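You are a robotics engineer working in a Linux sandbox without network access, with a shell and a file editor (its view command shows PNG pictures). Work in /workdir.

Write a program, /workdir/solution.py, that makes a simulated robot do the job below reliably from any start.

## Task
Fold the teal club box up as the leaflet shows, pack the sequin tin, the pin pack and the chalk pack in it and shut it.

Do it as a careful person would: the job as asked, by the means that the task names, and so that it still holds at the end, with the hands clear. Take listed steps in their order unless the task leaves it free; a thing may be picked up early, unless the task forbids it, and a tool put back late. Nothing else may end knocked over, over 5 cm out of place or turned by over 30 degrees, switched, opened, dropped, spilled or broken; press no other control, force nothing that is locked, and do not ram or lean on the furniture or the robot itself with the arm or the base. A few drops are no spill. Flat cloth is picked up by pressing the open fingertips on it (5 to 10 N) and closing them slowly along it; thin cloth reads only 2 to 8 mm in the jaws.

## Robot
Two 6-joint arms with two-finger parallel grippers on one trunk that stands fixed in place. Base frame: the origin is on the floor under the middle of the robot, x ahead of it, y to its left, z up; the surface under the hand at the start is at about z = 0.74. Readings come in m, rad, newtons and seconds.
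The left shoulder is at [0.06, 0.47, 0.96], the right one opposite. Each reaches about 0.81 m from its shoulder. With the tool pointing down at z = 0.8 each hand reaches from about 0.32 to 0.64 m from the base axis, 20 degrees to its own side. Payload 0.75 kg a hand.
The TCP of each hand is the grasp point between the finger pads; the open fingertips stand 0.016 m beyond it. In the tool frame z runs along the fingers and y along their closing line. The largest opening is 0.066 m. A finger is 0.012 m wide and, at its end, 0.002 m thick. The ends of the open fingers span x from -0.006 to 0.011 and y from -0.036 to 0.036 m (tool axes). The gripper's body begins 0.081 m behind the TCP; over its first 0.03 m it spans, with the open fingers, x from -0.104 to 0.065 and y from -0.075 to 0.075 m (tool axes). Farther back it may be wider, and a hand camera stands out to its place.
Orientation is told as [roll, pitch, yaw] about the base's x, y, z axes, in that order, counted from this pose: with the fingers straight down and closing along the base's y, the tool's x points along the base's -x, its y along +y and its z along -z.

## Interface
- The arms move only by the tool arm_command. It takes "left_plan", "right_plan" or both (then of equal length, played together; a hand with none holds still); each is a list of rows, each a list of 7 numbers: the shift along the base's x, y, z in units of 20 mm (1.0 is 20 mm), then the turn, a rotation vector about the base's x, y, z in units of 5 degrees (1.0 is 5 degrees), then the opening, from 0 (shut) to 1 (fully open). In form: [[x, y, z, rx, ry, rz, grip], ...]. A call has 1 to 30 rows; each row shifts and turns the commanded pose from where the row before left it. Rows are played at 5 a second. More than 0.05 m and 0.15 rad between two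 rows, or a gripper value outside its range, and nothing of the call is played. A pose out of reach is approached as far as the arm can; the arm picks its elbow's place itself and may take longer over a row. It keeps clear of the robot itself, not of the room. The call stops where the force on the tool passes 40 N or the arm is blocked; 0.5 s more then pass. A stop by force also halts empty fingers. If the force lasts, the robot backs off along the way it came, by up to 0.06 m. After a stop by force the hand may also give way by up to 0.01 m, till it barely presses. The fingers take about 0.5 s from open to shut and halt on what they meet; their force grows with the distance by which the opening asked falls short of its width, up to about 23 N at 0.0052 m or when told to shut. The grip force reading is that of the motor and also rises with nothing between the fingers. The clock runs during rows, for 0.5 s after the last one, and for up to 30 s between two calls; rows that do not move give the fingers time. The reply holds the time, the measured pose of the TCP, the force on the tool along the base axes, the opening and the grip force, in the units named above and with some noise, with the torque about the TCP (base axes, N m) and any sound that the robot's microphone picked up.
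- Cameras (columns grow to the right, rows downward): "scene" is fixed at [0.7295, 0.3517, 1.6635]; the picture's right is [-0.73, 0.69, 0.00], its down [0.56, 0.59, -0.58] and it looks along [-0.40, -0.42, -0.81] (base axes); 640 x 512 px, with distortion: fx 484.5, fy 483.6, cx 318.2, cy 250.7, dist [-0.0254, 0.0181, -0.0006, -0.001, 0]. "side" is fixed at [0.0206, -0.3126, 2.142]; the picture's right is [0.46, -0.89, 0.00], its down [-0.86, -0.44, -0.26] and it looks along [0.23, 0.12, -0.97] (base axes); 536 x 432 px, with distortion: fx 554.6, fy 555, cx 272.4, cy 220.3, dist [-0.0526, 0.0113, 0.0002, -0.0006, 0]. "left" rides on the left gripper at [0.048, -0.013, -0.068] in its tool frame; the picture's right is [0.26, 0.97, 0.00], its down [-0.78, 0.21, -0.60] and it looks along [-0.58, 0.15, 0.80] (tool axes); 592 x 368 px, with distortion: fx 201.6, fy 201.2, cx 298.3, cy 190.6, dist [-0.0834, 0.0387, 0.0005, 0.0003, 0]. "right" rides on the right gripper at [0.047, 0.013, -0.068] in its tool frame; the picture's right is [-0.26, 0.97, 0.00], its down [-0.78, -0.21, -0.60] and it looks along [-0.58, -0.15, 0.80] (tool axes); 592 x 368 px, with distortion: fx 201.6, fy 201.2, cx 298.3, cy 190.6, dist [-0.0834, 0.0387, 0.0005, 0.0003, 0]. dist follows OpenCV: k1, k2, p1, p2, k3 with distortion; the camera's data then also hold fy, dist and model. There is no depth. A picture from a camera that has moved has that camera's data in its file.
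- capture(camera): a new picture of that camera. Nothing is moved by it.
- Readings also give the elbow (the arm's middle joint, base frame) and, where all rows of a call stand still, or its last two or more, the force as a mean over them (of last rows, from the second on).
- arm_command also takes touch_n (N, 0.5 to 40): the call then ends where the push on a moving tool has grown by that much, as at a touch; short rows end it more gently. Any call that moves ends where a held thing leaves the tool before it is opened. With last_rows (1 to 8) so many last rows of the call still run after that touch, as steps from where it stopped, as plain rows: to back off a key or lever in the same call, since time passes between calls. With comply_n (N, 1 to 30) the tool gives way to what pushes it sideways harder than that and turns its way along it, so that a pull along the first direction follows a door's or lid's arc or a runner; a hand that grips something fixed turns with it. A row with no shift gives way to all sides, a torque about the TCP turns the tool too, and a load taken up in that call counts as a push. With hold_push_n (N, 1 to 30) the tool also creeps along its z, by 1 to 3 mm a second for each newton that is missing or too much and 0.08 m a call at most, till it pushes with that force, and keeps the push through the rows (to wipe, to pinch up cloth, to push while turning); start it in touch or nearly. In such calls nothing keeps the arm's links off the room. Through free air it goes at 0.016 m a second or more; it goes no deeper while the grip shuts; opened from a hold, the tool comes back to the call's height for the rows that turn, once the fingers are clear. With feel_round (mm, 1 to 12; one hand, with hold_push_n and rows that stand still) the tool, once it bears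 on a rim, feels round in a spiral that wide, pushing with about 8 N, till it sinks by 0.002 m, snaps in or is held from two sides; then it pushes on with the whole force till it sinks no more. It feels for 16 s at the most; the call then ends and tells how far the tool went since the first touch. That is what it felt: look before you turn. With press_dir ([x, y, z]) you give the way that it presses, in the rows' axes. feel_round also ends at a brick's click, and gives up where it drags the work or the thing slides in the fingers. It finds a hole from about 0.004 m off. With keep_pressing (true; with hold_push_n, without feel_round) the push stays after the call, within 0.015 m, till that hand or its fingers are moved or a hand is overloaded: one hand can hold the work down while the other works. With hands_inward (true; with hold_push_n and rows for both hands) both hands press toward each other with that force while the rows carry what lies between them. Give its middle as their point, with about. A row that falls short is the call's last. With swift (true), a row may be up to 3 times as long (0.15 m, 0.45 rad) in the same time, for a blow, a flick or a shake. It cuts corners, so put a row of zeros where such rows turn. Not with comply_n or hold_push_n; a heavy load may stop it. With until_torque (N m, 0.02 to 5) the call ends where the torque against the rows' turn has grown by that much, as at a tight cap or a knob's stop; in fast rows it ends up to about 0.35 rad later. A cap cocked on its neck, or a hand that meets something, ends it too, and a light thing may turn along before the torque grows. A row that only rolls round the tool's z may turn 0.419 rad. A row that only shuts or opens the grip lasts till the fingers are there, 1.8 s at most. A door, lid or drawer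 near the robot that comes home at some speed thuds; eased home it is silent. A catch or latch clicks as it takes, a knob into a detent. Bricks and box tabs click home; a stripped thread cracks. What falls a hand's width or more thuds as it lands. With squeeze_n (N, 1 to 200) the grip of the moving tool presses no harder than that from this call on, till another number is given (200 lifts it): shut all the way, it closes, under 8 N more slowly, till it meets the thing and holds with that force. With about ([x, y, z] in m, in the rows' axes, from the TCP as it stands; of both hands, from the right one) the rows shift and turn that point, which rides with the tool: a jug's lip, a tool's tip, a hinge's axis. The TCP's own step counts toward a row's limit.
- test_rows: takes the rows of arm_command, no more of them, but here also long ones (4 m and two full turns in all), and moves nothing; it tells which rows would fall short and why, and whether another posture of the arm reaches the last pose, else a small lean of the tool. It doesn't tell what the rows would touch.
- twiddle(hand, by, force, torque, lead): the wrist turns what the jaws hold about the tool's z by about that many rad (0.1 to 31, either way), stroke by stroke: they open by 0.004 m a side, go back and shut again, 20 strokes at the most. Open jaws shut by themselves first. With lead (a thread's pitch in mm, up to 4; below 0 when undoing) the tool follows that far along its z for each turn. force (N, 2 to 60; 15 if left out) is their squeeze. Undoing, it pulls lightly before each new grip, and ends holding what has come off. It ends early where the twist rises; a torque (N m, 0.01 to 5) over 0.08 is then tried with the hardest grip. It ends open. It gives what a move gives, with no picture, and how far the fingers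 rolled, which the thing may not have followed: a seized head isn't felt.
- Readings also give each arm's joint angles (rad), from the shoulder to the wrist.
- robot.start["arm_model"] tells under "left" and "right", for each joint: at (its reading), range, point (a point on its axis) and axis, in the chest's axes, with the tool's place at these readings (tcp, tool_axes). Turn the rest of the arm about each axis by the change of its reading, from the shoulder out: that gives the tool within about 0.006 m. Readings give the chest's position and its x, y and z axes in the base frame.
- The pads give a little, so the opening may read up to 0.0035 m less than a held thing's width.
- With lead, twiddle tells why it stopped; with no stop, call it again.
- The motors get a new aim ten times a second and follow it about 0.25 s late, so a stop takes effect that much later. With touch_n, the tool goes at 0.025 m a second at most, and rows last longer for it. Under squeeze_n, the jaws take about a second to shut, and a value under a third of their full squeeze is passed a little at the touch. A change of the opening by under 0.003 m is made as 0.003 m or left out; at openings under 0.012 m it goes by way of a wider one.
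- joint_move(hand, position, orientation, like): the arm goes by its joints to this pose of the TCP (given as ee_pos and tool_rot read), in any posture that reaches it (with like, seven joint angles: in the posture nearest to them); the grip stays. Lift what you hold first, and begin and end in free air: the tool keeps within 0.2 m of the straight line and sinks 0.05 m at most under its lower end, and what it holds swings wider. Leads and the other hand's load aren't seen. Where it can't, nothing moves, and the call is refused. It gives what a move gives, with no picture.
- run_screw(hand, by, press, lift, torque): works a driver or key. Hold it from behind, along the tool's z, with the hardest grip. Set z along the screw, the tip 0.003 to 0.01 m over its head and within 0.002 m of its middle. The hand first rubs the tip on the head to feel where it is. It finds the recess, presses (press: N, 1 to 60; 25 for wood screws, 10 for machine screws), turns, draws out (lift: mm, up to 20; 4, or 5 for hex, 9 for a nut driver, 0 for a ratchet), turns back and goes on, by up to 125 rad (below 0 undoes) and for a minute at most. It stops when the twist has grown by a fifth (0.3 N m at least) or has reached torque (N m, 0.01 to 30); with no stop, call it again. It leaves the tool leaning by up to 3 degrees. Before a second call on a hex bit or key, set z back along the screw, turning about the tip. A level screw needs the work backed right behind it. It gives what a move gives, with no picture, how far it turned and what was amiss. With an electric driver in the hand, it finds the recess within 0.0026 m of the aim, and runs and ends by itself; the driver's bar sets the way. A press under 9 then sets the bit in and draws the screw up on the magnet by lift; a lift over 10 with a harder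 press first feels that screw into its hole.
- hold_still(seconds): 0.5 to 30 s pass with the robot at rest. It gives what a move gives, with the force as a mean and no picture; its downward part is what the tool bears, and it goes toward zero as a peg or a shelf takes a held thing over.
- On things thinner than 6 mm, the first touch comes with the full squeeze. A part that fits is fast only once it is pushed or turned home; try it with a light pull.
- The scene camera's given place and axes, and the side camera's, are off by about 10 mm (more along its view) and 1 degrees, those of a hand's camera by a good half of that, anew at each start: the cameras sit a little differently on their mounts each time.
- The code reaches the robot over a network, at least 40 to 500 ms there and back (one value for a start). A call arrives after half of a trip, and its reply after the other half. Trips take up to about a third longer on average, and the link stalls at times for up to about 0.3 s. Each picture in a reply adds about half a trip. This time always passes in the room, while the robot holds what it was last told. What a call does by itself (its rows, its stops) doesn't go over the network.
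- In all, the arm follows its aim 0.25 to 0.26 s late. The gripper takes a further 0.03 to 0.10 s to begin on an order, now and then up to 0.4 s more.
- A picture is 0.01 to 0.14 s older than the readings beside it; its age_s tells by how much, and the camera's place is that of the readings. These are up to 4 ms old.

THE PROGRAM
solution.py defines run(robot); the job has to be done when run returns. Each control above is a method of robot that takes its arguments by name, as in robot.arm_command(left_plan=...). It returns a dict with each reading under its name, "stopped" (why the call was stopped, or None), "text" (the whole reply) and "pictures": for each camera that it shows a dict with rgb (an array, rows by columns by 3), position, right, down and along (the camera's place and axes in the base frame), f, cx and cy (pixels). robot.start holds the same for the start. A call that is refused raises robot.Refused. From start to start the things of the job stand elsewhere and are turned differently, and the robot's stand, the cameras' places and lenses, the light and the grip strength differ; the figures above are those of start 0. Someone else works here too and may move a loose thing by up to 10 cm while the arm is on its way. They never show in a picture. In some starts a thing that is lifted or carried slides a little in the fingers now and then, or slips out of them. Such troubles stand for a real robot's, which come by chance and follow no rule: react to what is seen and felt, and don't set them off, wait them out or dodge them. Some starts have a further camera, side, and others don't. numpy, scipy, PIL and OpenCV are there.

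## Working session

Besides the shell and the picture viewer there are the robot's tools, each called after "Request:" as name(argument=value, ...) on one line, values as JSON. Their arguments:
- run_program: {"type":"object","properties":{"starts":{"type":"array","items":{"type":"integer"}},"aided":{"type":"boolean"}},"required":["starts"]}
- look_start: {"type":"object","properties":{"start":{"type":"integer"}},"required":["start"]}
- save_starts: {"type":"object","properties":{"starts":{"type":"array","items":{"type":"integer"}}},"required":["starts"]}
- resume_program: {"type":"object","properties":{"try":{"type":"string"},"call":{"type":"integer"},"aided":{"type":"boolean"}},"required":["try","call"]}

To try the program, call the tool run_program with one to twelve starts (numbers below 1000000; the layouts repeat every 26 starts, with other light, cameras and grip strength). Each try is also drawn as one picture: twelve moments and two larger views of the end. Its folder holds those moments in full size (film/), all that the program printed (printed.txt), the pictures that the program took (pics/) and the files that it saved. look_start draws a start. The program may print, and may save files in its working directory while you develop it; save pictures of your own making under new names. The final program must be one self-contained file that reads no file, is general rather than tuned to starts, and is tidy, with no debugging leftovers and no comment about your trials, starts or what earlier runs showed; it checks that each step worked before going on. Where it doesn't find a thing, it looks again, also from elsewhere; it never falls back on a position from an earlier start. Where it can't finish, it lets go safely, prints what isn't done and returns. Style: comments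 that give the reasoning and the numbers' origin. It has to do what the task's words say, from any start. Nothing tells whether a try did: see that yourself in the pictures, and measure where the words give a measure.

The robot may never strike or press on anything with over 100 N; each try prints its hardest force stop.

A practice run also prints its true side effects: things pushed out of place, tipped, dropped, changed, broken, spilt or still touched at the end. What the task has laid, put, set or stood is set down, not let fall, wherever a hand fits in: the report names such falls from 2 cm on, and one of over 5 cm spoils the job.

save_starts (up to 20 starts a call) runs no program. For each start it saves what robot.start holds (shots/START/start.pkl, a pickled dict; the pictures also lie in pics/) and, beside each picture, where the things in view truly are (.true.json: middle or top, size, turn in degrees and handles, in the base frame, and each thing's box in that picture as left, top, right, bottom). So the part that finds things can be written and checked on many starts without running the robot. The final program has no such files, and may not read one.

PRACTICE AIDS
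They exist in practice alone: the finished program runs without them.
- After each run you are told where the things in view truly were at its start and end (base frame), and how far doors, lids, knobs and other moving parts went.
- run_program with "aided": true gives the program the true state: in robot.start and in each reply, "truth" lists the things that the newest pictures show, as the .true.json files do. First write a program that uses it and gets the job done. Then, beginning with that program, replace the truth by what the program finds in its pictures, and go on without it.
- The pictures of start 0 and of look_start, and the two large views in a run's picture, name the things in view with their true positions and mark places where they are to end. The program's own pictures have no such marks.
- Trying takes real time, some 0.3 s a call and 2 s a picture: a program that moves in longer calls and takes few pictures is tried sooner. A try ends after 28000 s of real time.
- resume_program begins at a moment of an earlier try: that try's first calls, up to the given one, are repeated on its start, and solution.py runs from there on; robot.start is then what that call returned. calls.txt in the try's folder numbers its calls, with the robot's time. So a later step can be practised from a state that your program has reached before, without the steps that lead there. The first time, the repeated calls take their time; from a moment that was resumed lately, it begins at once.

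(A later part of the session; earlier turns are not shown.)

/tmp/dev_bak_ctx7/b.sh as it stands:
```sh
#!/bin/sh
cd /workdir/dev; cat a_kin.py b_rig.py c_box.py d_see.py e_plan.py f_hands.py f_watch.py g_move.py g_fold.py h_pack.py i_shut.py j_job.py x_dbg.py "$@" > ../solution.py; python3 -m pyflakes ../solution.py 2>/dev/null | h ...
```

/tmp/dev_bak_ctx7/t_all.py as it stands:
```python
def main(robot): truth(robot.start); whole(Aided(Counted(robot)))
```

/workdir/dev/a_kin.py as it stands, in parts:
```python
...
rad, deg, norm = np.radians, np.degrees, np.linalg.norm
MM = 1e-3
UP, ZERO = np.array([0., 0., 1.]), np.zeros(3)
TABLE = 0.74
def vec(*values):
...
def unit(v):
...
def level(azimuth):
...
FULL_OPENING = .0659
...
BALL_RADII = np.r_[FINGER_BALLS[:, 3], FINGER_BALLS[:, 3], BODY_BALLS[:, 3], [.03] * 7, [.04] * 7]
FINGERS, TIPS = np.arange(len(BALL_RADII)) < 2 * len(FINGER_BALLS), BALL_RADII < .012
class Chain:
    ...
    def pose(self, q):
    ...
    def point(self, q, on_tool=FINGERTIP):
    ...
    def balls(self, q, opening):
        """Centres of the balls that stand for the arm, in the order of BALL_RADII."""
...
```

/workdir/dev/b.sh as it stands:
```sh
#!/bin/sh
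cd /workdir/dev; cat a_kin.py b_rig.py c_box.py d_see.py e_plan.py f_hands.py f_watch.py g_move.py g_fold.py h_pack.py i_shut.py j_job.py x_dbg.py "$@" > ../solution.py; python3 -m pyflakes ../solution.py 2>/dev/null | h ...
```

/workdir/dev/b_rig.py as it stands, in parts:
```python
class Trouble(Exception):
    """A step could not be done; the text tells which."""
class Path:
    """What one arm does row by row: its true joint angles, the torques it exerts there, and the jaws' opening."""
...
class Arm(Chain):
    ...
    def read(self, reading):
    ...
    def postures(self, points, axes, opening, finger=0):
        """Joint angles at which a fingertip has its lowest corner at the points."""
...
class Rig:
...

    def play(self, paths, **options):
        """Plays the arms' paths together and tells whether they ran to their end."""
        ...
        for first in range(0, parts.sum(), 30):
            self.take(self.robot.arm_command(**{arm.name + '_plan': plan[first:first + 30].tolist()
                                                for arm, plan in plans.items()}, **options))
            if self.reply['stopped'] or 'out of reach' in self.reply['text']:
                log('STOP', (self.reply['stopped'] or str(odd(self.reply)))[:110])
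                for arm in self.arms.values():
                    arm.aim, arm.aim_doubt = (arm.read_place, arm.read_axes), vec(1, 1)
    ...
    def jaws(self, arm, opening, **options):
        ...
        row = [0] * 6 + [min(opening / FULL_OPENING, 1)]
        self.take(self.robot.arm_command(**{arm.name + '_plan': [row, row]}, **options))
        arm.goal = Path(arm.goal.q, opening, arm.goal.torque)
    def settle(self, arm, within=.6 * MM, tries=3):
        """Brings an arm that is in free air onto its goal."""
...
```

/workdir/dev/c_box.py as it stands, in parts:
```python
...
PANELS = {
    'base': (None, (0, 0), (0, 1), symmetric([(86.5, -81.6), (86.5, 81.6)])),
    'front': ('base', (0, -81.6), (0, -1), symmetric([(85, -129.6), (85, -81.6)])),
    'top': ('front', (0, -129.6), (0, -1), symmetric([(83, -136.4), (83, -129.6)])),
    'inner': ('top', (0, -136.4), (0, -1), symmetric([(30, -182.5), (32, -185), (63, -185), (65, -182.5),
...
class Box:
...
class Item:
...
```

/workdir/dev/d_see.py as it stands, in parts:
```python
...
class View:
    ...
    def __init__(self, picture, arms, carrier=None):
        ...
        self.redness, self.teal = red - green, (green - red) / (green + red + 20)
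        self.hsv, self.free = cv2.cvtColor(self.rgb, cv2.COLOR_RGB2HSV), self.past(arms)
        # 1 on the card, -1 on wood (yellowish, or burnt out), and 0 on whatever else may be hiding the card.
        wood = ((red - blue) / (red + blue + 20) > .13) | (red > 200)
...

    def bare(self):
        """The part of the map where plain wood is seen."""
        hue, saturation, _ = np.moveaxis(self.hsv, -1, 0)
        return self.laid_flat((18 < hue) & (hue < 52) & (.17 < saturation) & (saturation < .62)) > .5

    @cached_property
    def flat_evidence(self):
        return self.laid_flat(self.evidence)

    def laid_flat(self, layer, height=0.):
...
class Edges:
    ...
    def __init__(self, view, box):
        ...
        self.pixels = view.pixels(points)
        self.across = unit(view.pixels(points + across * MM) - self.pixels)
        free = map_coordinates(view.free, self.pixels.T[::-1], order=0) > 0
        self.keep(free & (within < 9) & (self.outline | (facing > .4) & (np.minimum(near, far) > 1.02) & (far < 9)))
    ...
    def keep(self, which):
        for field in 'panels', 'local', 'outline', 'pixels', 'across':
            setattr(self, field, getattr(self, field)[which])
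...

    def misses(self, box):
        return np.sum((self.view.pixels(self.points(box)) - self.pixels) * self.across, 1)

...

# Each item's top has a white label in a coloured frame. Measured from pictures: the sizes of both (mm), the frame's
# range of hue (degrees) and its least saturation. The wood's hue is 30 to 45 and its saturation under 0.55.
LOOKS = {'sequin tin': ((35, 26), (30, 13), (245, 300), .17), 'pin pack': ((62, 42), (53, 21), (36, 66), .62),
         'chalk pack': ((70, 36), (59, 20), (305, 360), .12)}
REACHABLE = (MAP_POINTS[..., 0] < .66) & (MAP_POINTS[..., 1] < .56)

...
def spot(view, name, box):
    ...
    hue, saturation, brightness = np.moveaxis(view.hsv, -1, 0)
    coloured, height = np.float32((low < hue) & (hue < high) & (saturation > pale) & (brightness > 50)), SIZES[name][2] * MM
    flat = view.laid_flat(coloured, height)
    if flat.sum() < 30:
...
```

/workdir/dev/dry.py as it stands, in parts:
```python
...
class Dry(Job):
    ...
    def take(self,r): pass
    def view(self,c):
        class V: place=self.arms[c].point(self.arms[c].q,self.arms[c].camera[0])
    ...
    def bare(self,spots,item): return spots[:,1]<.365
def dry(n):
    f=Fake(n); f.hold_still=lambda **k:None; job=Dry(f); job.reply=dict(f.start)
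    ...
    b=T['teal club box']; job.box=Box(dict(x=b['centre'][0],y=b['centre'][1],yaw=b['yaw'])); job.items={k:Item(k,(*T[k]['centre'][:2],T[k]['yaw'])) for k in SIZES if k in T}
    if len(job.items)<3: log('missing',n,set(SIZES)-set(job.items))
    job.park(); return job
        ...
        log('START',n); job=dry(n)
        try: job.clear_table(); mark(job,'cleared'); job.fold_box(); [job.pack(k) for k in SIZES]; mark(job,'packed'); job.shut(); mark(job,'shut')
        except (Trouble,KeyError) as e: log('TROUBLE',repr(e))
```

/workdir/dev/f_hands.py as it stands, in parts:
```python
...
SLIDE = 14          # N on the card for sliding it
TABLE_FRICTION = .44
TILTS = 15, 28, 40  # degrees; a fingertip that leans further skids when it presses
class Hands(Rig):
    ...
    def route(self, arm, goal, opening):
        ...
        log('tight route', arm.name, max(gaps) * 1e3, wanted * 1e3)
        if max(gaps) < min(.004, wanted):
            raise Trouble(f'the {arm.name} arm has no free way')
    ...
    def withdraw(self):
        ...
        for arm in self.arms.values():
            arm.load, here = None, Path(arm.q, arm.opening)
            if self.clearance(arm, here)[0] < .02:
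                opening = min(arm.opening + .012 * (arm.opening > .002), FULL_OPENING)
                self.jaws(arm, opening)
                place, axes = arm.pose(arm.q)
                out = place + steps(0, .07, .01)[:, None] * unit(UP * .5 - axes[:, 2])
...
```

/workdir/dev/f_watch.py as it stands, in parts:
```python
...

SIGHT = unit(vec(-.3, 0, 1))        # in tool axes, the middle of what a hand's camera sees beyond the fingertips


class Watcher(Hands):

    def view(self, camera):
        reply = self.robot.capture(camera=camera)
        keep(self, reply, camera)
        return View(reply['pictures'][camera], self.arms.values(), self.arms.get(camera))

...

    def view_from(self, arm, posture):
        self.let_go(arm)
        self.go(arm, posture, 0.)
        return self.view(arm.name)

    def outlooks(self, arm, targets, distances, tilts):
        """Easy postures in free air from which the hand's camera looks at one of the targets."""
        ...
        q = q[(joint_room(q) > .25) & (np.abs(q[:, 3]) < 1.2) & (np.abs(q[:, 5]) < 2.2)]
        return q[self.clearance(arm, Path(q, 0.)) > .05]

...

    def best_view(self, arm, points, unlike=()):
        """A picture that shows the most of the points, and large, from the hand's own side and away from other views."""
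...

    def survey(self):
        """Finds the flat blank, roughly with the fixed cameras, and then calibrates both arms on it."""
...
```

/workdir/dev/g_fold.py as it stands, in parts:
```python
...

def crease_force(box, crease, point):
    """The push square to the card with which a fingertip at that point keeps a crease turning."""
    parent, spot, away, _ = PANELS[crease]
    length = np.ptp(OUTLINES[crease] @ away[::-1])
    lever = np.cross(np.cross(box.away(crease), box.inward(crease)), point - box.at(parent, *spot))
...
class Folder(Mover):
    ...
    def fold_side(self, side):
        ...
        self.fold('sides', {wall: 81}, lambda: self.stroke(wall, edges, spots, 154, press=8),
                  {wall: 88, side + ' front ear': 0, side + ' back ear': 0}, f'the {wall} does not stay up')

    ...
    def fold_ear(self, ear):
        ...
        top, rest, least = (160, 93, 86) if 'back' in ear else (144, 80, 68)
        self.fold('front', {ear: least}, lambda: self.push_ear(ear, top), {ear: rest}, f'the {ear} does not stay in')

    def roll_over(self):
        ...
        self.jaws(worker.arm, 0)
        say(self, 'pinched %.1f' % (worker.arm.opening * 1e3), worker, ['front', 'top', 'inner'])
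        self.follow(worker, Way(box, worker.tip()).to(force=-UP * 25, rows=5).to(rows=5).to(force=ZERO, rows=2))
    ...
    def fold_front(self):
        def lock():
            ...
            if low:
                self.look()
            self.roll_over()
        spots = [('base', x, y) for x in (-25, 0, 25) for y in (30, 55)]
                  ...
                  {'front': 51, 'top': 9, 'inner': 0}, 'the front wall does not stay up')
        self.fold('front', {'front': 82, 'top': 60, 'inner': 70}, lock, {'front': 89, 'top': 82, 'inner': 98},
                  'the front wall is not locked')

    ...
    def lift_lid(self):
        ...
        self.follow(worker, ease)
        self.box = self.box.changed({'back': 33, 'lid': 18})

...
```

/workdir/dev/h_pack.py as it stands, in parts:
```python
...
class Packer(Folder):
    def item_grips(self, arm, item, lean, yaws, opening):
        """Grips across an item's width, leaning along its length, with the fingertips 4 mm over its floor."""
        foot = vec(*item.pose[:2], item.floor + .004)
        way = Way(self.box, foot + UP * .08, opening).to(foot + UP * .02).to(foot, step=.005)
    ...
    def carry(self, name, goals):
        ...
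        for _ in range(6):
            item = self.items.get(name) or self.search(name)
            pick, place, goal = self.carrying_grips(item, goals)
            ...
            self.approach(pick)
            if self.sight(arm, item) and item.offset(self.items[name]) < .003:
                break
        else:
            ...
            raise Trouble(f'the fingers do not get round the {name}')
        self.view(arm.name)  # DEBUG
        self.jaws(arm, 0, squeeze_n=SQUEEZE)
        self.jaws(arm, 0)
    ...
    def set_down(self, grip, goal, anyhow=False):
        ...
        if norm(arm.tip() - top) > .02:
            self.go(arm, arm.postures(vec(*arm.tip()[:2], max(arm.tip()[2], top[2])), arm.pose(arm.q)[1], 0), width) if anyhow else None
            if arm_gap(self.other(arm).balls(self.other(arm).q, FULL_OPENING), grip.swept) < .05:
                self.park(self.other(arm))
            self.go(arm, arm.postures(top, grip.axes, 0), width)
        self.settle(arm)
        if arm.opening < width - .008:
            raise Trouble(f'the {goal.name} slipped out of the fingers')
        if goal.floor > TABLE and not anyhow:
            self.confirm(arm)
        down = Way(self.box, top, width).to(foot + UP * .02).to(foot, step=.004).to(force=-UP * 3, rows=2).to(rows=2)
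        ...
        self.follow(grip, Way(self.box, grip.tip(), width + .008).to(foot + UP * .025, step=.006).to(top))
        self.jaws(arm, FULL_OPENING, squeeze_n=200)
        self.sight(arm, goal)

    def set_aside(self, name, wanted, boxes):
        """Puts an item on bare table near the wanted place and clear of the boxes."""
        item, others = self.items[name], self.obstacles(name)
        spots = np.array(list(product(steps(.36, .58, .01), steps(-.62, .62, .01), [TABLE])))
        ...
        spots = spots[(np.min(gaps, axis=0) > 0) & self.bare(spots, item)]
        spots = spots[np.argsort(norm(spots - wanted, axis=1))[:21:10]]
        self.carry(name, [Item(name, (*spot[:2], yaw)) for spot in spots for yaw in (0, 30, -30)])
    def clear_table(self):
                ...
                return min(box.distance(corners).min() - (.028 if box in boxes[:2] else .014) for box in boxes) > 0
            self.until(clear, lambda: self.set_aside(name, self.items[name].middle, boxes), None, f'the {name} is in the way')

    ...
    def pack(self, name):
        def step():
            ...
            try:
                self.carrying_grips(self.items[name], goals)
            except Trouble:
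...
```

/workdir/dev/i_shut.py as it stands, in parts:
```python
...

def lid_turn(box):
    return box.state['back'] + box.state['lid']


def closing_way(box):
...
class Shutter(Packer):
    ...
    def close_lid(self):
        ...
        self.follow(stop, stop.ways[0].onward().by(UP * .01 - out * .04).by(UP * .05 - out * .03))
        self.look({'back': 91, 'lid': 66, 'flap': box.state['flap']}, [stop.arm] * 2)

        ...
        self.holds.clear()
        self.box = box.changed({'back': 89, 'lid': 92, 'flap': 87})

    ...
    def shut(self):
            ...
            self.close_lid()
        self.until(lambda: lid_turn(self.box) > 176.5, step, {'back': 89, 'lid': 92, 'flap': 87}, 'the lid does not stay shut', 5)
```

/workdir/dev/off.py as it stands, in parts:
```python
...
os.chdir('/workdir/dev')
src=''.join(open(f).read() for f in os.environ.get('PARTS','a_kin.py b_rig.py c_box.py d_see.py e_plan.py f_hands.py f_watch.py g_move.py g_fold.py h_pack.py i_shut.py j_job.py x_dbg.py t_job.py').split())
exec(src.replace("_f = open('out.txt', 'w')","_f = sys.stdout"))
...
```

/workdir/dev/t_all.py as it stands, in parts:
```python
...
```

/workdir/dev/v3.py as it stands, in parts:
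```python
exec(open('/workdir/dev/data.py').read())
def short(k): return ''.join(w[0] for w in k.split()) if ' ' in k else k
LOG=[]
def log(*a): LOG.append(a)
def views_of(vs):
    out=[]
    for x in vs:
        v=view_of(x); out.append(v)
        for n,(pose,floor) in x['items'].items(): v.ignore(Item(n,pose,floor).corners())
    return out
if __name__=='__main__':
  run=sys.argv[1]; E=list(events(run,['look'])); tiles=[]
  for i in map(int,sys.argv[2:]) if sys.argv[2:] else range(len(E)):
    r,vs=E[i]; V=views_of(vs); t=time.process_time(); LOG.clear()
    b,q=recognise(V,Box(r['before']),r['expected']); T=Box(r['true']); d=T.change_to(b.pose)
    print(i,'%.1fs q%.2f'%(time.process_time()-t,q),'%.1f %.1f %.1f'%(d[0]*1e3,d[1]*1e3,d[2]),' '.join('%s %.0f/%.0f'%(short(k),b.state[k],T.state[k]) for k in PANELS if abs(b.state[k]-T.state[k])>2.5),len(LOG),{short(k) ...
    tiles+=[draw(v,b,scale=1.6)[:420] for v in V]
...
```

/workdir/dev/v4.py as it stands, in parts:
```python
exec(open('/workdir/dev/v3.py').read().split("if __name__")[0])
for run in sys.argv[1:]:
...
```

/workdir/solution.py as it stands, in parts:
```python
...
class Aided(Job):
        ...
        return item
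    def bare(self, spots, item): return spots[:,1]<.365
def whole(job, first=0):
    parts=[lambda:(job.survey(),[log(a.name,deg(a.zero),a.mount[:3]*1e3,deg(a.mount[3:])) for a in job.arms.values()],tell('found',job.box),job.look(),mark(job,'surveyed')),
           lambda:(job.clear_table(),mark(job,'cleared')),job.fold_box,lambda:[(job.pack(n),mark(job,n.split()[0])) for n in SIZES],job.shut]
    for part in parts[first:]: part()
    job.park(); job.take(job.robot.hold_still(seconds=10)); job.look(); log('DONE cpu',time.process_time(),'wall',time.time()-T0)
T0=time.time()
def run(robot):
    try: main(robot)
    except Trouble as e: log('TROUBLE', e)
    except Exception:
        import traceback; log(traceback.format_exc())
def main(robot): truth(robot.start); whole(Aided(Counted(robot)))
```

```bash
cd /workdir/dev; python3 - <<'E'
s=open('d_see.py').read()
a=s.index("# Each item's top has"); b=s.index("REACHABLE =")
s=s[:a]+'''# Each item's top has a white label in a coloured frame. Measured from pictures: the sizes of both (mm), the frame's
# range of hue (degrees, counted on past 360), and its least saturation as a multiple of the wood's.
LOOKS = {'sequin tin': ((35, 26), (30, 13), (240, 318), .38), 'pin pack': ((62, 42), (53, 21), (395, 426), 1.38),
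         'chalk pack': ((70, 36), (59, 20), (318, 376), .38)}
'''+s[b:]
s=s.replace('''    coloured, height = np.float32((low < hue) & (hue < high) & (saturation > pale) & (brightness > 50)), SIZES[name][2] * MM
''','''    wood = np.median(np.r_[saturation[view.wooden], [.4] * 2000])
    coloured = np.float32(((hue - low) % 360 < high - low) & (saturation > pale * wood) & (brightness > 50))
    height = SIZES[name][2] * MM
''').replace("(395, 426)","(35, 66)")
s=s.replace('''    def bare(self):
        """The part of the map where plain wood is seen."""
        hue, saturation, _ = np.moveaxis(self.hsv, -1, 0)
        return self.laid_flat((18 < hue) & (hue < 52) & (.17 < saturation) & (saturation < .62)) > .5
''','''    @cached_property
    def wooden(self):
        return cv2.inRange(self.hsv, (22, .17, 60), (55, .6, 256)) > 0
''')
open('d_see.py','w').write(s)

s=open('f_watch.py').read()
a=s.index("    def view_from("); b=s.index("    def outlooks(")
s=s[:a]+'''    def view_from(self, arm, posture):
        self.let_go(arm)
        self.go(arm, posture, FULL_OPENING)
        return self.view(arm.name)

'''+s[b:]
s=s.replace("Path(q, 0.)) > .05]","Path(q, FULL_OPENING)) > .05]").replace("SIGHT = unit(vec(-.3, 0, 1)) ","SIGHT = unit(vec(-.22, 0, 1))")
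a=s.index("    def best_view("); b=s.index("    def survey(")
s=s[:a]+'''    def face(self, arm, points, unlike=(), distances=(.24, .30, .36)):
        """Takes a hand to where its camera shows the most of the points, and large, and returns the camera's place.
        It keeps to its own side, and away from the places in unlike."""
        middle = (points.min(0) + points.max(0)) / 2
        q = np.r_[self.outlooks(arm, [middle], distances, (20, 35, 50)), [self.home(arm)]]
        place, axes = arm.pose(q)
        place = place + axes @ arm.camera[0]
        rays = unit(points - place[:, None]) @ axes
        x, y, z = np.moveaxis(rays @ arm.camera[1], -1, 0)
        fingers = (arm.balls(q[0], FULL_OPENING)[FINGERS] - place[0]) @ axes[0]
        hidden = (rays @ fingers.T > np.sqrt(np.sum(fingers ** 2, 1) - (BALL_RADII[FINGERS] + .004) ** 2)).any(-1)
        # The picture reaches 1.45 to the sides and 0.9 up and down (tangents).
        shown = (np.abs(x) < 1.35 * z) & (np.abs(y) < .83 * z) & ~hidden
        merit = shown.mean(1) ** 2 * np.sqrt(np.abs(place - middle)[:, 2]) / norm(place - middle, axis=1)
        merit -= .03 * norm(q - arm.q, axis=1) + 8 * np.maximum(.09 - place[:, 1] * -arm.mirror[1] - middle[1] * arm.mirror[1], 0)
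        for other in unlike:
            merit -= 8 * np.maximum(.16 - norm(place - other, axis=1), 0)
        self.go(arm, q[merit.argmax()], FULL_OPENING)
        return place[merit.argmax()]

    def look(self, expected={}, arms=None):
        """Finds the box and its creases anew from two pictures, or from more if they don't agree with one another."""
        arms = arms or sorted(self.arms.values(), key=lambda arm: norm(arm.tip() - self.box.middle))
        self.let_go(*arms)
        places, box = [], self.box
        for turn in 12, 45, 180:
            points, views = np.concatenate([box.changed(expected).corners(name) for name in PANELS]), []
            for arm in arms:
                places.append(self.face(arm, points, places[-2:]))
                views += [self.view(arm.name)] * (arms[0] is arms[1])
            views = views or [self.view(arm.name) for arm in arms]
            box, share = recognise(self.past_items(views), box, expected, turn)
            looked(self, box, share, expected)
            if share > .62:
                self.box = box
                return self.notice(views)
        raise Trouble('the box is not to be recognised')

    def past_items(self, views):
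        for view, item in product(views, self.items.values()):
            view.ignore(item.corners())
        return views

    def confirm(self, arm):
        """Makes sure, just before a hand touches the box, that it is still where it was seen."""
        view = self.view(arm.name)
        if arm.load is not None:
            view.ignore(arm.point(arm.q, arm.load))
        box, sought, found = refined(self.past_items([view]), self.box, [], (20, 10, 5, 3))
        shift = self.box.change_to(box.pose)
        log('confirm', shift * [1e3, 1e3, 1], found.sum(), sought.sum())
        if norm(shift[:2]) > .007 or found.sum() < sought.sum() * .4 - 8:
            raise Trouble('the box has been moved')

    def notice(self, views):
        """Takes note of the items and the bare wood in the pictures. An item that is missing at its place is forgotten."""
        for name in SIZES:
            fit, item = max((spot(view, name, self.box) for view in views), key=lambda match: match[0])
            known = self.items.get(name)
            if fit > (.3 if known and item and known.offset(item) < .015 else .38):
                self.items[name] = item
                noticed(self, item, fit)
            elif known and any(view.shows(known.middle + UP * .01 + (known.corners() - known.middle) * vec(1, 1, 0), self.box) for view in views):
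                log('lost', name, fit)
                del self.items[name]
        for view in views:
            self.wood |= (view.laid_flat(view.wooden) > .5) & view.resolves(MAP_POINTS)

    def search(self, name):
        """The item as last seen; if it isn't known, the hands look for it over their halves of the table, from ever new
        places, and at whatever looks like it to the fixed cameras."""
        for attempt, arm in product(range(3), self.arms.values()):
            if name in self.items:
                break
            self.let_go()
            area = np.array(list(product((.25, .42, .58), (-.6, -.45, -.3, -.15, 0), [TABLE]))) * arm.mirror
            if attempt:
                self.park()
                fit, guess = max((spot(view, name, self.box) for view in self.fixed_views()), key=lambda match: match[0])
                if fit > .15 and guess.pose[1] * arm.mirror[1] < .05:
                    area = guess.corners()
            self.sought_from.append(self.face(arm, area, self.sought_from[-2 * attempt:][:2 * attempt], (.30, .36, .42)))
            self.notice([self.view(arm.name)])
            self.park(arm)
        if name not in self.items:
            raise Trouble(f'the {name} was not found')
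        return self.items[name]

'''+s[b:]
s=s.replace('''class Watcher(Hands):
''','''class Watcher(Hands):

    def __init__(self, robot):
        super().__init__(robot)
        self.wood, self.sought_from = np.zeros(MAP_SHAPE, bool), []
''')
open('f_watch.py','w').write(s)
E
python3 v8.py 061_start{23,9,0}; cat > v10.py <<'E'
exec(open('/workdir/dev/v3.py').read().split("if __name__")[0])
rng=np.random.default_rng(0)
for run in sys.argv[1:]:
    out=[];miss=[];off=None
    for r,vs in events(run,['confirm','look']):
        if r['kind']=='look': B=refined(views_of(vs),Box(r['true']),[n for n in PANELS if abs(r['true'][n])>3],(8,5,3))[0]; off=Box(r['true']).change_to(B.pose); continue
        v=views_of(vs); B=Box(r['before']); B=B.changed(dict(zip(POSE,B.pose+off))); a=arms_of(vs[0])[vs[0]['camera']]
        if a.load is not None: v[0].ignore(a.point(a.q,a.load))
        def test(B):
            b,so,fo=refined(v,B,[],(20,10,5,3)); return norm(B.change_to(b.pose)[:2])*1e3,fo.sum(),so.sum()
        out.append('%.0f:%d/%d'%test(B))
        for d in (.015,.03,.08):
            s=level(rng.uniform(0,360))*d; t=test(B.changed(dict(zip(POSE,B.pose+s))))
            if not(t[0]>7 or t[1]<t[2]*.4-8): miss.append((d,'%.0f:%d/%d'%t))
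    print(run,*out,'\n  missed',miss)
E
python3 v10.py 061_start{23,9,0}
```

```text
061_start23 0.5301015443191489
061_start9 0.43997789629523815
061_start0 0.5649233045952383
061_start23 0:33/37 1:60/67 1:81/82 5:58/87 6:38/45 2:45/58 1:107/138 4:32/33 2:47/79 1:49/62 2:21/38 12:27/62 2:29/36 7:62/120 2:43/48 1:67/72 1:68/73 0:34/34 4:53/57 9:67/108 5:36/42 5:94/124 4:44/62 3:89/101 
  missed [(0.03, '6:13/21')]
061_start9 2:54/59 0:85/93 1:76/87 1:66/75 3:81/83 2:81/82 8:25/71 0:42/47 1:49/59 1:104/140 1:38/38 2:26/27 3:52/70 2:30/37 11:29/63 4:33/40 1:77/103 3:41/45 4:64/70 2:32/33 1:52/85 3:35/35 3:67/105 1:52/54 4:41/84 8:31/34 3:101/114 7:36/59 3:71/95 
  missed [(0.08, '5:17/52'), (0.08, '5:17/52'), (0.015, '5:37/37')]
061_start0 1:46/50 2:34/51 5:58/59 1:79/82 1:67/73 4:44/49 1:46/53 2:41/52 3:42/61 5:91/120 5:24/25 8:45/65 3:6/9 3:36/56 3:23/34 9:10/27 8:9/35 8:20/30 6:14/26 6:69/109 6:14/27 7:15/34 7:18/28 7:14/28 9:18/30 3:4/14 
  missed [(0.015, '6:39/54'), (0.03, '1:38/48'), (0.03, '5:26/73'), (0.03, '5:26/64'), (0.015, '6:41/60'), (0.03, '1:3/18'), (0.08, '0:0/5'), (0.08, '0:0/11'), (0.015, '6:16/27'), (0.03, '0:0/16'), (0.08, '0:6/34'), (0.015, '6:15/43')]
```

View /tmp/m.jpg

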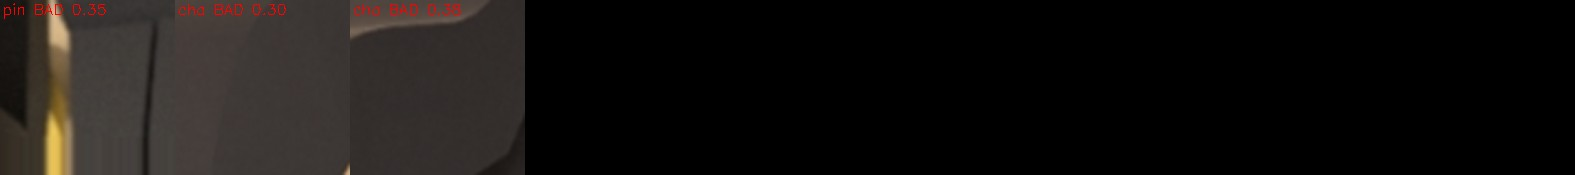

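```bash
cd /workdir/dev; python3 - <<'E'
s=open('d_see.py').read()
s=s.replace("& (brightness > 50))","& (brightness > 65) & ~view.arms_there)")
s=s.replace("        self.hsv, self.free = cv2.cvtColor(self.rgb, cv2.COLOR_RGB2HSV), self.past(arms)\n","        self.hsv, self.free = cv2.cvtColor(self.rgb, cv2.COLOR_RGB2HSV), self.past(arms)\n")
s=s.replace("& (brightness > 65) & ~view.arms_there)","& (brightness > 75))")
s=s.replace('''        self.across = unit(view.pixels(points + across * MM) - self.pixels)
''','''        self.millimetre = view.pixels(points + across * MM) - self.pixels
        self.across = unit(self.millimetre)
''').replace("'pixels', 'across':","'pixels', 'millimetre', 'across':")
s=s.replace('''    def misses(self, box):
''','''    def contradicted(self):
        """For each point of the outline, whether there is wood 6 mm inside it or teal 6 mm outside."""
        inside, outside = (map_coordinates(self.view.evidence, (self.pixels + self.millimetre * gap).T[::-1], order=0)
                           for gap in (-6, 6))
        return ((inside < 0) | (outside > 0))[self.outline]

    def misses(self, box):
''')
open('d_see.py','w').write(s)
s=open('f_watch.py').read()
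a=s.index("        box, sought, found = refined(self.past"); b=s.index("            raise Trouble('the box has been moved')")
s=s[:a]+'''        wrong = Edges(*self.past_items([view]), self.box).contradicted()
        log('confirm', wrong.sum(), len(wrong))
        if wrong.sum() > len(wrong) * .3 + 4:
'''+s[b:]
open('f_watch.py','w').write(s)
s=open('v10.py').read()
s=s.replace("b,so,fo=refined(v,B,[],(20,10,5,3)); return norm(B.change_to(b.pose)[:2])*1e3,fo.sum(),so.sum()","w=Edges(v[0],B).contradicted(); return w.sum(),len(w)").replace("%.0f:%d/%d","%d/%d").replace("t[0]>7 or t[1]<t[2]*.4-8","t[0]>t[1]*.3+4").replace("(.015,.03,.08)","(.03,.08)")
open('v10.py','w').write(s)
E
python3 v10.py 061_start{23,9,0}; python3 v3.py 061_start0 | cut -c1-110 | head -18
```

```text
061_start23 0/38 1/67 0/83 2/105 1/46 1/54 9/136 0/32 4/65 3/49 0/24 3/39 0/27 29/91 0/48 0/72 0/74 0/34 0/58 33/96 0/33 6/112 13/59 0/94 
  missed [(0.03, '0/33')]
061_start9 0/56 1/93 0/87 1/75 5/85 3/82 20/67 1/47 0/51 6/129 0/38 0/22 0/63 0/35 1/38 0/28 31/77 0/47 1/73 0/33 29/73 0/35 33/83 0/56 30/63 0/26 1/110 1/47 4/93 
  missed []
061_start0 0/51 1/51 1/59 2/82 8/72 1/49 0/45 0/46 4/59 1/140 0/25 3/65 0/5 0/49 0/19 5/16 0/7 0/29 0/12 0/110 0/27 0/15 0/28 0/14 0/29 0/3 
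  missed [(0.08, '6/12'), (0.03, '8/25'), (0.03, '0/30')]
0 0.3s q0.94 1.8 2.5 0.8  1 
1 0.3s q0.96 0.9 3.7 0.4  1 
2 0.3s q0.96 1.0 3.3 0.8  1 
3 1.9s q0.97 -0.7 3.4 1.1 lfe 0/-15 lbe -24/-15 1 
4 1.7s q0.86 0.7 3.0 0.8  1 
5 0.4s q0.93 1.7 3.0 0.3 ls 90/86 1 
6 1.0s q0.89 0.3 3.6 0.9  1 
7 1.0s q0.87 0.7 3.8 0.9  1 
8 1.0s q0.86 0.3 3.7 0.8 lbe 85/88 1 
9 1.0s q0.82 -0.2 4.7 0.8  1 
10 0.4s q0.90 0.5 3.6 1.0 rbe 0/3 1 
11 1.0s q0.90 -0.1 3.8 1.0 lfe -17/-15 1 
12 1.0s q0.87 0.0 3.9 0.9 ls 73/70 1 
13 1.0s q0.91 0.0 3.7 0.9  1 
14 4.5s q0.69 0.5 4.4 0.7 front 62/53 top 0/11 3 {'base': (0, 32), 'inner': (22, 51), 'rfe': (11, 27)}
15 0.4s q0.82 0.7 4.5 0.8 rfe 82/87 ls 71/87 1 
16 3.8s q0.89 0.9 4.1 0.7 front 66/54 top 0/54 inner 82/39 3 {'rfe': (2, 12)}
17 1.5s q0.89 0.6 4.3 0.5 front 57/54 inner 32/39 rfe 57/87 2 
```

```bash
cd /workdir/dev; cat > v11.py <<'E'
exec(open('/workdir/dev/v3.py').read().split("if __name__")[0])
tiles=[]
for run,idx in (('061_start9',(6,16,20,24)),('061_start23',(13,19))):
    E=list(events(run,['confirm']))
    for i in idx:
        r,vs=E[i]; v=views_of(vs)[0]; e=Edges(v,Box(r['before'])); w=e.contradicted(); im=v.raw.copy()
        for p,m,b in zip(e.pixels[e.outline],e.millimetre[e.outline],w): cv2.line(im,tuple(np.int32(p-6*m)),tuple(np.int32(p+6*m)),(255,0,0) if b else (0,0,255))
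        tiles.append(im[:260])
sheet(tiles,3)
E
python3 v11.py
```

```text
(no output)
```

View /tmp/m.jpg

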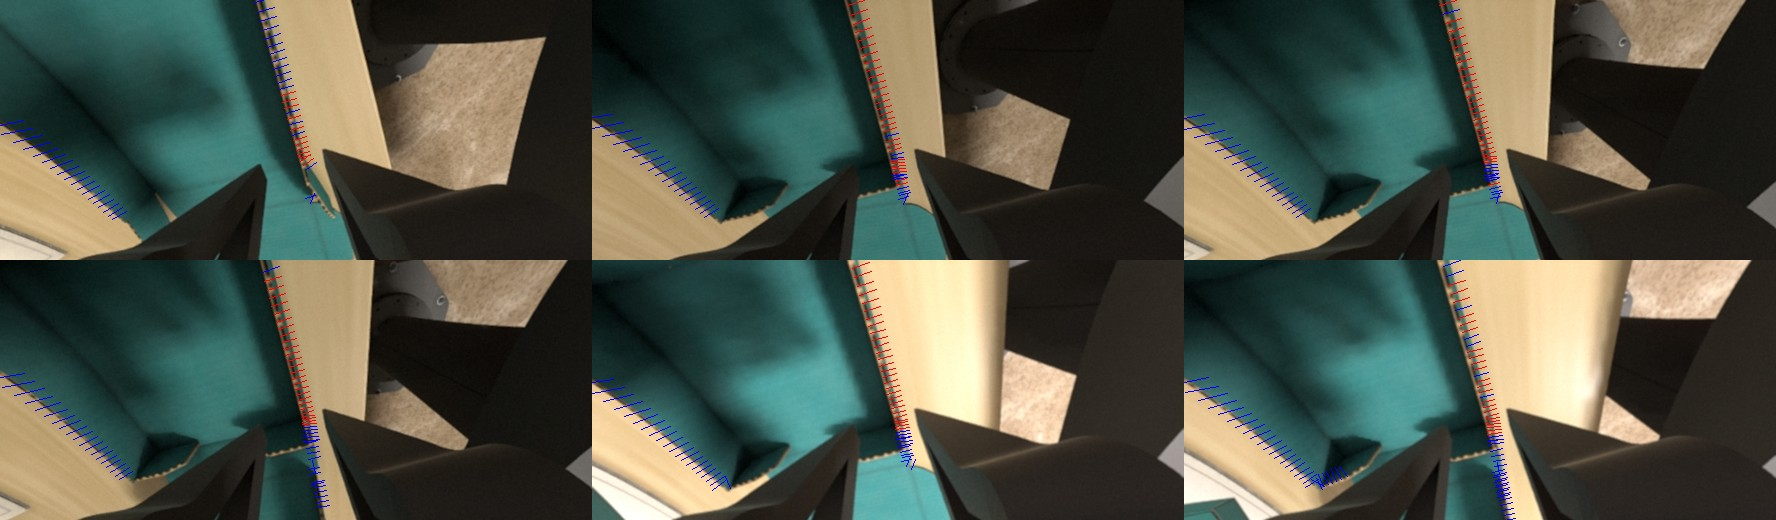

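```bash
cd /workdir/dev; python3 - <<'E'
s=open('d_see.py').read()
a=s.index("    def contradicted"); b=s.index("    def misses(self, box):")
s=s[:a]+'''    def contradicted(self):
        """For each point of the outline, whether there is teal 6 mm outside it, or wood inside it for more than a rim's width."""
        outside, inside, deeper = (map_coordinates(self.view.evidence, (self.pixels + self.millimetre * gap).T[::-1], order=0)
                                   for gap in (6, -6, -12))
        return ((outside > 0) | (inside < 0) & (deeper < 0))[self.outline]

'''+s[b:]
open('d_see.py','w').write(s)

s=open('f_watch.py').read()
s=s.replace('''    def view_from(self, arm, posture):
        self.let_go(arm)
''','''    def view_from(self, arm, posture):
''')
a=s.index("    def survey(")
s=s[:a]+'''    def bare(self, spots, item):
        """Which spots have nothing but wood, or this item, within 45 mm. Specks of up to 6 mm are the pictures' grain."""
        wood = cv2.medianBlur(np.uint8(self.wood | (item.distance(MAP_POINTS) < .015)), 3)
        room = cv2.distanceTransform(wood, cv2.DIST_L2, 5) * CELL
        return map_coordinates(room, ((spots[:, :2] - MAP_CORNER) / CELL).T, order=0) > .045

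    def survey(self):
        """Finds the flat blank, roughly with the fixed cameras, and then calibrates both arms on it. If it has been moved
        meanwhile, the pictures don't belong together."""
        def roughly():
            self.park()
            return locate(self.fixed_views(), Box({'x': .42, 'y': -.05, 'yaw': 0}), range(-180, 180, 5))

        for _ in range(3):
            blank, views = roughly(), []
            log('rough', blank.pose * [1e3, 1e3, 1])
            for arm in self.arms.values():
                views += self.varied_views(arm, [blank.at('base', 0, y) for y in (-70, 60, 190)], 8)
                self.park(arm)
            if norm(roughly().at('lid', 0, 130) - blank.at('lid', 0, 130)) < .018:
                self.box = calibrate(views, blank)
            if self.box:
                self.note_wood(views)
                return self.look()
        raise Trouble('the flat box was not found')
'''
s=s.replace('''        for view in views:
            self.wood |=''','''        self.note_wood(views)

    def note_wood(self, views):
        for view in views:
            self.wood |=''')
open('f_watch.py','w').write(s)

s=open('b_rig.py').read()
s=s.replace('''            self.take(self.robot.arm_command(**{arm.name + '_plan': plan[first:first + 30].tolist()
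                                                for arm, plan in plans.items()}, **options))
            if self.reply['stopped'] or 'out of reach' in self.reply['text']:
                log('STOP', (self.reply['stopped'] or str(odd(self.reply)))[:110])
''','''            if not self.command({arm: plan[first:first + 30].tolist() for arm, plan in plans.items()}):
''').replace('''    def play(self, paths, **options):''','''    def command(self, plans, **options):
        """Sends the arms' rows and tells whether all of them were played."""
        try:
            self.take(self.robot.arm_command(**{arm.name + '_plan': rows for arm, rows in plans.items()}, **options))
        except self.robot.Refused:
            log('REFUSED', sys.exc_info()[1])
            return False
        stopped(self)
        return not self.reply['stopped'] and 'out of reach' not in self.reply['text']

    def play(self, paths):''').replace("self.take(self.robot.arm_command(**{arm.name + '_plan': [row, row]}, **options))","self.command({arm: [row, row]}, **options)")
open('b_rig.py','w').write(s)

s=open('f_hands.py').read()
s=s.replace('''            arm.load, here = None, Path(arm.q, arm.opening)
            if self.clearance(arm, here)[0] < .02:
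                opening = min(arm.opening + .012 * (arm.opening > .002), FULL_OPENING)
                self.jaws(arm, opening)
''','''            arm.load, opening = None, min(arm.opening + .012 * (arm.opening > .002), FULL_OPENING)
            self.jaws(arm, opening, squeeze_n=ANY_SQUEEZE)
            if self.clearance(arm, Path(arm.q, opening))[0] < .02:
''').replace("TABLE_FRICTION = .44","ANY_SQUEEZE = 200   # lifts the limit on the grip\nTABLE_FRICTION = .44")
s=s.replace("        if max(gaps) < min(.004, wanted):","        if max(gaps) < min(.004, wanted - .006):")
open('f_hands.py','w').write(s)

s=open('g_fold.py').read()
s=s.replace("{wall: 88, side + ' front ear': 0, side + ' back ear': 0}","{wall: 86, side + ' front ear': -15, side + ' back ear': -15}")
s=s.replace("lambda: self.push_ear(ear, top), {ear: rest},","lambda: self.push_ear(ear, top), {ear: rest, PANELS[ear][0]: 75},")
s=s.replace("""                self.look()
            self.roll_over()""","""                self.look({side + ' side': 87 for side in low})
            self.roll_over()""")
s=s.replace("""lock, {'front': 89, 'top': 82, 'inner': 98},
""","""lock, LOCKED,
""").replace("\n\n\ndef crease_force","""
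LOCKED = {'front': 90, 'top': 82, 'inner': 98, 'right side': 89, 'left side': 89, 'right front ear': 90, 'left front ear': 90}


def crease_force""",1)
s=s.replace("{'back': 33, 'lid': 18}","{'back': 34, 'lid': 5, 'flap': 56}")
s=s.replace("        say(self, 'pinched","        keep(self, self.robot.capture(camera=self.other(worker.arm).name), self.other(worker.arm).name)\n        say(self, 'pinched")
open('g_fold.py','w').write(s)

s=open('h_pack.py').read()
s=s.replace("with the fingertips 4 mm over","with the fingertips 5 mm over").replace("item.floor + .004)","item.floor + .005)")
s=s.replace("self.items.get(name) or self.search(name)","self.search(name)").replace("(self.search(name)).corners()","self.search(name).corners()")
s=s.replace('''            if self.sight(arm, item) and item.offset(self.items[name]) < .003:
''','''            self.settle(arm)
            del self.items[name]
            self.notice([self.view(arm.name)])
            if name in self.items and item.offset(self.items[name]) < .003:
''').replace('''        self.jaws(arm, FULL_OPENING, squeeze_n=200)
        self.sight(arm, goal)
''','''        self.jaws(arm, FULL_OPENING, squeeze_n=ANY_SQUEEZE)
        self.notice([self.view(arm.name)])
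''').replace("boxes), None, f","boxes), {}, f").replace("        self.view(arm.name)  # DEBUG\n        self.jaws(arm, 0, sq","        self.jaws(arm, 0, sq")
s=s.replace('''            self.go(arm, arm.postures(vec(*arm.tip()[:2], max(arm.tip()[2], top[2])), arm.pose(arm.q)[1], 0), width) if anyhow else None
''','''            if anyhow:
                self.go(arm, arm.postures(vec(*arm.tip()[:2], max(arm.tip()[2], top[2])), arm.pose(arm.q)[1], 0), width)
''')
s=s.replace('''        spots = spots[np.argsort(''','''        if not len(spots):
            raise Trouble(f'there is no room for the {name}')
        spots = spots[np.argsort(''').replace("self.carrying_grips(self.items[name], goals)","self.carrying_grips(self.search(name), goals)").replace("item, others = self.items[name],","item, others = self.search(name),")
open('h_pack.py','w').write(s)

s=open('i_shut.py').read()
s=s.replace("self.box = box.changed({'back': 89, 'lid': 92, 'flap': 87})","self.box = box.changed(SHUT)").replace("step, {'back': 89, 'lid': 92, 'flap': 87},","step, SHUT,").replace("\n\n\ndef lid_turn","\nSHUT = {'back': 89, 'lid': 93, 'flap': 86}\n\n\ndef lid_turn")
s=s.replace("{'back': 91, 'lid': 66,","{'back': 90, 'lid': 64,")
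open('i_shut.py','w').write(s)

s=open('x_dbg.py').read()
s+='''def short(k): return ''.join(w[0] for w in k.split()) if ' ' in k else k
def stopped(rig):
    if rig.reply['stopped'] or 'out of reach' in rig.reply['text']: log('STOP call', rig.robot.n, (rig.reply['stopped'] or str(odd(rig.reply)))[:130])
def looked(job, box, share, expected, last={}):
    T = {t['name'].replace('teal club box ', ''): t for t in SHOWN}; B = true_box({'truth': list(SHOWN)}) if 'teal club box' in T else None; SHOWN.clear()
    tr = {n: T[m]['now'] for n, m in NAMES.items() if m in T}
    log('box c%d %.0fs q%.0f' % (job.robot.n, job.reply['time_s'], share * 100), '%.0f %.0f %.1f' % (*box.pose[:2] * 1e3, box.pose[2]), *(['(%.0f %.0f %.1f)' % tuple(B.change_to(box.pose) * [1e3, 1e3, 1])] if B else []),
        ' '.join('%s %.0f' % (short(k), box.state[k]) + ('/%.0f' % tr[k] if abs(tr.get(k, box.state[k]) - box.state[k]) > 3 else '') for k in PANELS if k in expected or abs(last.get(k, 0) - box.state[k]) > 5 or abs(tr.get(k, box.state[k]) - box.state[k]) > 6))
    last.update(box.state)
    with open('views.pkl', 'ab') as f: pickle.dump(dict(kind='look', before=job.box.state, expected=expected, true=(B or box).state | tr, found=box.state), f)
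def noticed(job, item, fit, last={}):
    t = TRUTH.get(item.name)
    if item.name not in last or last[item.name].offset(item) > .005: log('item', item.name[:3], '%.0f' % (fit * 100), item.pose * [1e3, 1e3, 1], *([(item.pose - [*t['centre'][:2], t['yaw']]) * [1e3, 1e3, 1], t['tilt']] if t else []))
    last[item.name] = item
'''
open('x_dbg.py','w').write(s)
E
cat >> j_job.py <<'E'

    def pack_all(self):
        """Packs the items in the task's order; a second round takes up any that a later one has pushed astray."""
        for name in [*SIZES] * 2:
            self.pack(name)

    def finish(self):
        """Takes the hands away, and makes sure that the lid stays shut by itself."""
        self.park()
        self.take(self.robot.hold_still(seconds=8))
        self.look(SHUT)
        self.shut()
        self.park()


def run(robot):
    job = Job(robot)
    work = [('finding the box', job.survey), ('making room for the box', job.clear_table), ('folding the box', job.fold_box),
            ('packing it', job.pack_all), ('shutting it', job.shut), ('checking that it stays shut', job.finish)]
    for number, (_, step) in enumerate(work):
        try:
            step()
        except Trouble as trouble:
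            print(f'Gave up: {trouble}. Not done: {", ".join(name for name, _ in work[number:])}.')
            job.withdraw()
            with suppress(Trouble):
                job.park()
            return
    print('The box is folded, packed and shut.')
E
sed -i '1i from contextlib import suppress' a_kin.py
cat > t_job.py <<'E'
def whole(job, first=0, last=9):
    parts=[lambda:(job.survey(),[log(a.name,deg(a.zero),a.mount[:3]*1e3,deg(a.mount[3:])) for a in job.arms.values()],mark(job,'surveyed')),
           lambda:(job.clear_table(),mark(job,'cleared')),job.fold_box,lambda:(job.pack_all(),mark(job,'packed')),job.shut,job.finish]
    for part in parts[first:last]: part()
    log('DONE cpu',time.process_time(),'wall',time.time()-T0)
T0=time.time()
def run(robot):
    try: main(robot)
    except Trouble as e: log('TROUBLE', e)
    except Exception:
        import traceback; log(traceback.format_exc())
E
echo "def main(robot): truth(robot.start); whole(Job(Counted(robot)))" > t_all.py
python3 - <<'E'
s=open('/workdir/dev/dry.py').read()
a=s.index("    def view(self,c):"); b=s.index("def dry(n):")
s=s[:a]+'''    def view(self,c): self.nrows+=5
    def face(self,arm,points,*a):
        p=Job.face(self,arm,points,*a)
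        if os.environ.get('V'): log('view',arm.name,(p-self.box.middle)*1e3,arm.read_axes[:,2]*10,arm.read_axes[:,0]*10)
        return p
    def look(self,expected={},arms=None):
        arms = arms or sorted(self.arms.values(), key=lambda arm: norm(arm.tip() - self.box.middle)); self.let_go(*arms); P=[]
        self.box=self.box.changed(expected)
        for a in arms: P.append(self.face(a,np.concatenate([self.box.corners(n) for n in PANELS]),P))
        log('box',self.box.pose*[1e3,1e3,1],expected)
    def confirm(self,arm): pass
    def notice(self,views): self.items.update(self.true)
    def set_down(self,grip,goal,anyhow=False): self.true[goal.name]=goal; log('place',grip.arm.name,goal.name,goal.pose*[1e3,1e3,1]); Job.set_down(self,grip,goal,anyhow)
    def search(self,name): self.items[name]=self.true[name]; return self.items[name]
    def bare(self,spots,item): return spots[:,1]<.365
'''+s[b:]
s=s.replace("    if len(job.items)<3","    job.true=dict(job.items)\n    if len(job.items)<3").replace("[job.pack(k) for k in SIZES]","job.pack_all()")
open('/workdir/dev/dry.py','w').write(s)
E
python3 v10.py 061_start{23,9} | cut -c1-200; V=1 python3 dry.py 6 0 | grep -v "^pair\|^slide" | cut -c1-110 | awk '/view/{n++; if(n%9>1) next} /^box/{next} {print}' | head -70
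```

```text
061_start23 0/38 1/67 0/83 0/105 1/46 1/54 9/136 0/32 1/65 0/49 0/24 1/39 0/27 1/91 0/48 0/72 0/74 0/34 0/58 0/96 0/33 3/112 0/59 0/94 
  missed [(0.03, '0/33'), (0.03, '22/83'), (0.03, '1/45')]
061_start9 0/56 1/93 0/87 1/75 5/85 3/82 0/67 1/47 0/51 6/129 0/38 0/22 0/63 0/35 1/38 0/28 1/77 0/47 1/73 0/33 1/73 0/35 1/83 0/56 0/63 0/26 1/110 0/47 2/93 
  missed [(0.03, '23/80'), (0.03, '8/25')]
START 6
place left chalk pack [360. 330.   0.]
view right [-66.8 -39.  338.3] [ 0.6  4.7 -8.8] [-5.2  7.7  3.8]
=== cleared cpu 1.32 rows 194
=== sides cpu 8.11 rows 747
view right [ 82.2 -80.5 269.7] [-4.4  5.8 -6.9] [-6.6  3.1  6.8]
view left [-182.6  171.8  318.8] [ 6.4 -3.7 -6.8] [ 5.9 -3.4  7.4]
view right [ 82.2 -80.5 273.3] [-4.4  5.8 -6.9] [-6.6  3.1  6.8]
=== ears cpu 11.69 rows 1510
view left [-182.6  194.5  337.5] [ 6.7 -2.8 -6.9] [7.3 0.6 6.8]Traceback (most recent call last):
  File "/workdir/dev/dry.py", line 40, in <module>
    try: job.clear_table(); mark(job,'cleared'); job.fold_box(); job.pack_all(); mark(job,'packed'); job.shut(); mark(job,'shut')
                                                 ~~~~~~~~~~~~^^
  File "<string>", line 2015, in fold_box
  File "<string>", line 1695, in fold_front
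  File "<string>", line 1570, in fold
  File "<string>", line 1332, in until
  File "<string>", line 1568, in brought_step
  File "<string>", line 1691, in lock
  File "<string>", line 1673, in roll_over
AttributeError: 'Fake' object has no attribute 'capture'
```

```bash
cd /workdir/dev; python3 - <<'E'
s=open('f_watch.py').read()
s=s.replace('''            points, views = np.concatenate([box.changed(expected).corners(name) for name in PANELS]), []
''','''            # The base and the panels that were worked on count most.
            points, views = np.concatenate([box.changed(expected).corners(name) for name in [*PANELS, *['base', *expected] * 3]]), []
''')
open('f_watch.py','w').write(s)
s=open('g_fold.py').read()
s=s.replace("        keep(self, self.robot.capture(camera=self.other(worker.arm).name), self.other(worker.arm).name)\n","        self.view(self.other(worker.arm).name)  # DEBUG\n")
open('g_fold.py','w').write(s)
E
(python3 dry.py $(seq 0 12) > /tmp/d1.txt 2>&1 &  python3 dry.py $(seq 13 25) > /tmp/d2.txt 2>&1; wait); grep -h "START\|TROUBLE\|tight\|Error\|missing\|=== shut" /tmp/d1.txt /tmp/d2.txt | awk '{printf "%s; ", $0} /shut|TROUBLE/{print ""}' | sed 's/=== shut cpu [0-9.]*//' | tr '\n' ' '; ./b.sh t_job.py t_all.py
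```

```text
START 0; tight route left 17.82 25.0;  rows 4271;  START 1;  rows 4222;  START 2;  rows 4263;  START 3;  rows 4216;  START 4;  rows 4263;  START 5;  rows 4278;  START 6; tight route right -0.93 6.07; tight route right -0.93 6.07; tight route right -0.93 6.07; tight route right -0.93 6.07; tight route right -0.93 6.07; TROUBLE Trouble('the sequin tin is not in the box');  START 7;  rows 4260;  START 8; tight route right 17.43 25.0;  rows 4158;  START 9;  rows 4061;  START 10; tight route right 17.51 25.0;  rows 4205;  START 11;  rows 4147;  START 12; tight route right 17.49 25.0;  rows 4224;  START 13;  rows 4197;  START 14;  rows 4206;  START 15; tight route right 17.42 25.0;  rows 4197;  START 16;  rows 4194;  START 17;  rows 4250;  START 18; tight route right 17.31 25.0;  rows 4243;  START 19;  rows 4261;  START 20;  rows 4192;  START 21; tight route right 17.67 25.0;  rows 4172;  START 22; tight route right 17.67 25.0;  rows 4172;  START 23; tight route right 17.58 25.0;  rows 4125;  START 24;  rows 4245;  START 25;  rows 4208;  
```

```bash
cd /workdir/dev; sed -i 's/min(.004, wanted - .006)/min(.004, wanted - .01)/' f_hands.py; ./b.sh t_job.py t_all.py; cat > dg.sh <<'E'
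#!/bin/sh
# digest: dg.sh RUN
for d in /workdir/runs/$1_start*; do echo "## ${d##*_}: $(grep -c '^box' $d/out.txt) looks, $(grep '^===' $d/out.txt | tail -1)"; grep -h "^STOP\|^SETBACK\|^TROUBLE\|^DONE\|Error\|^REFUSED\|^lost\|^pinched\|^grip" $d/out.txt | cut -c1-${2:-100} | sed 's/ tip .*//; s/The call was stopped//' | uniq -c | awk '{$1=($1>1?$1"x":""); printf "%s;", $0} END{print ""}'; done
E
chmod +x dg.sh
```

```text
(no output)
```

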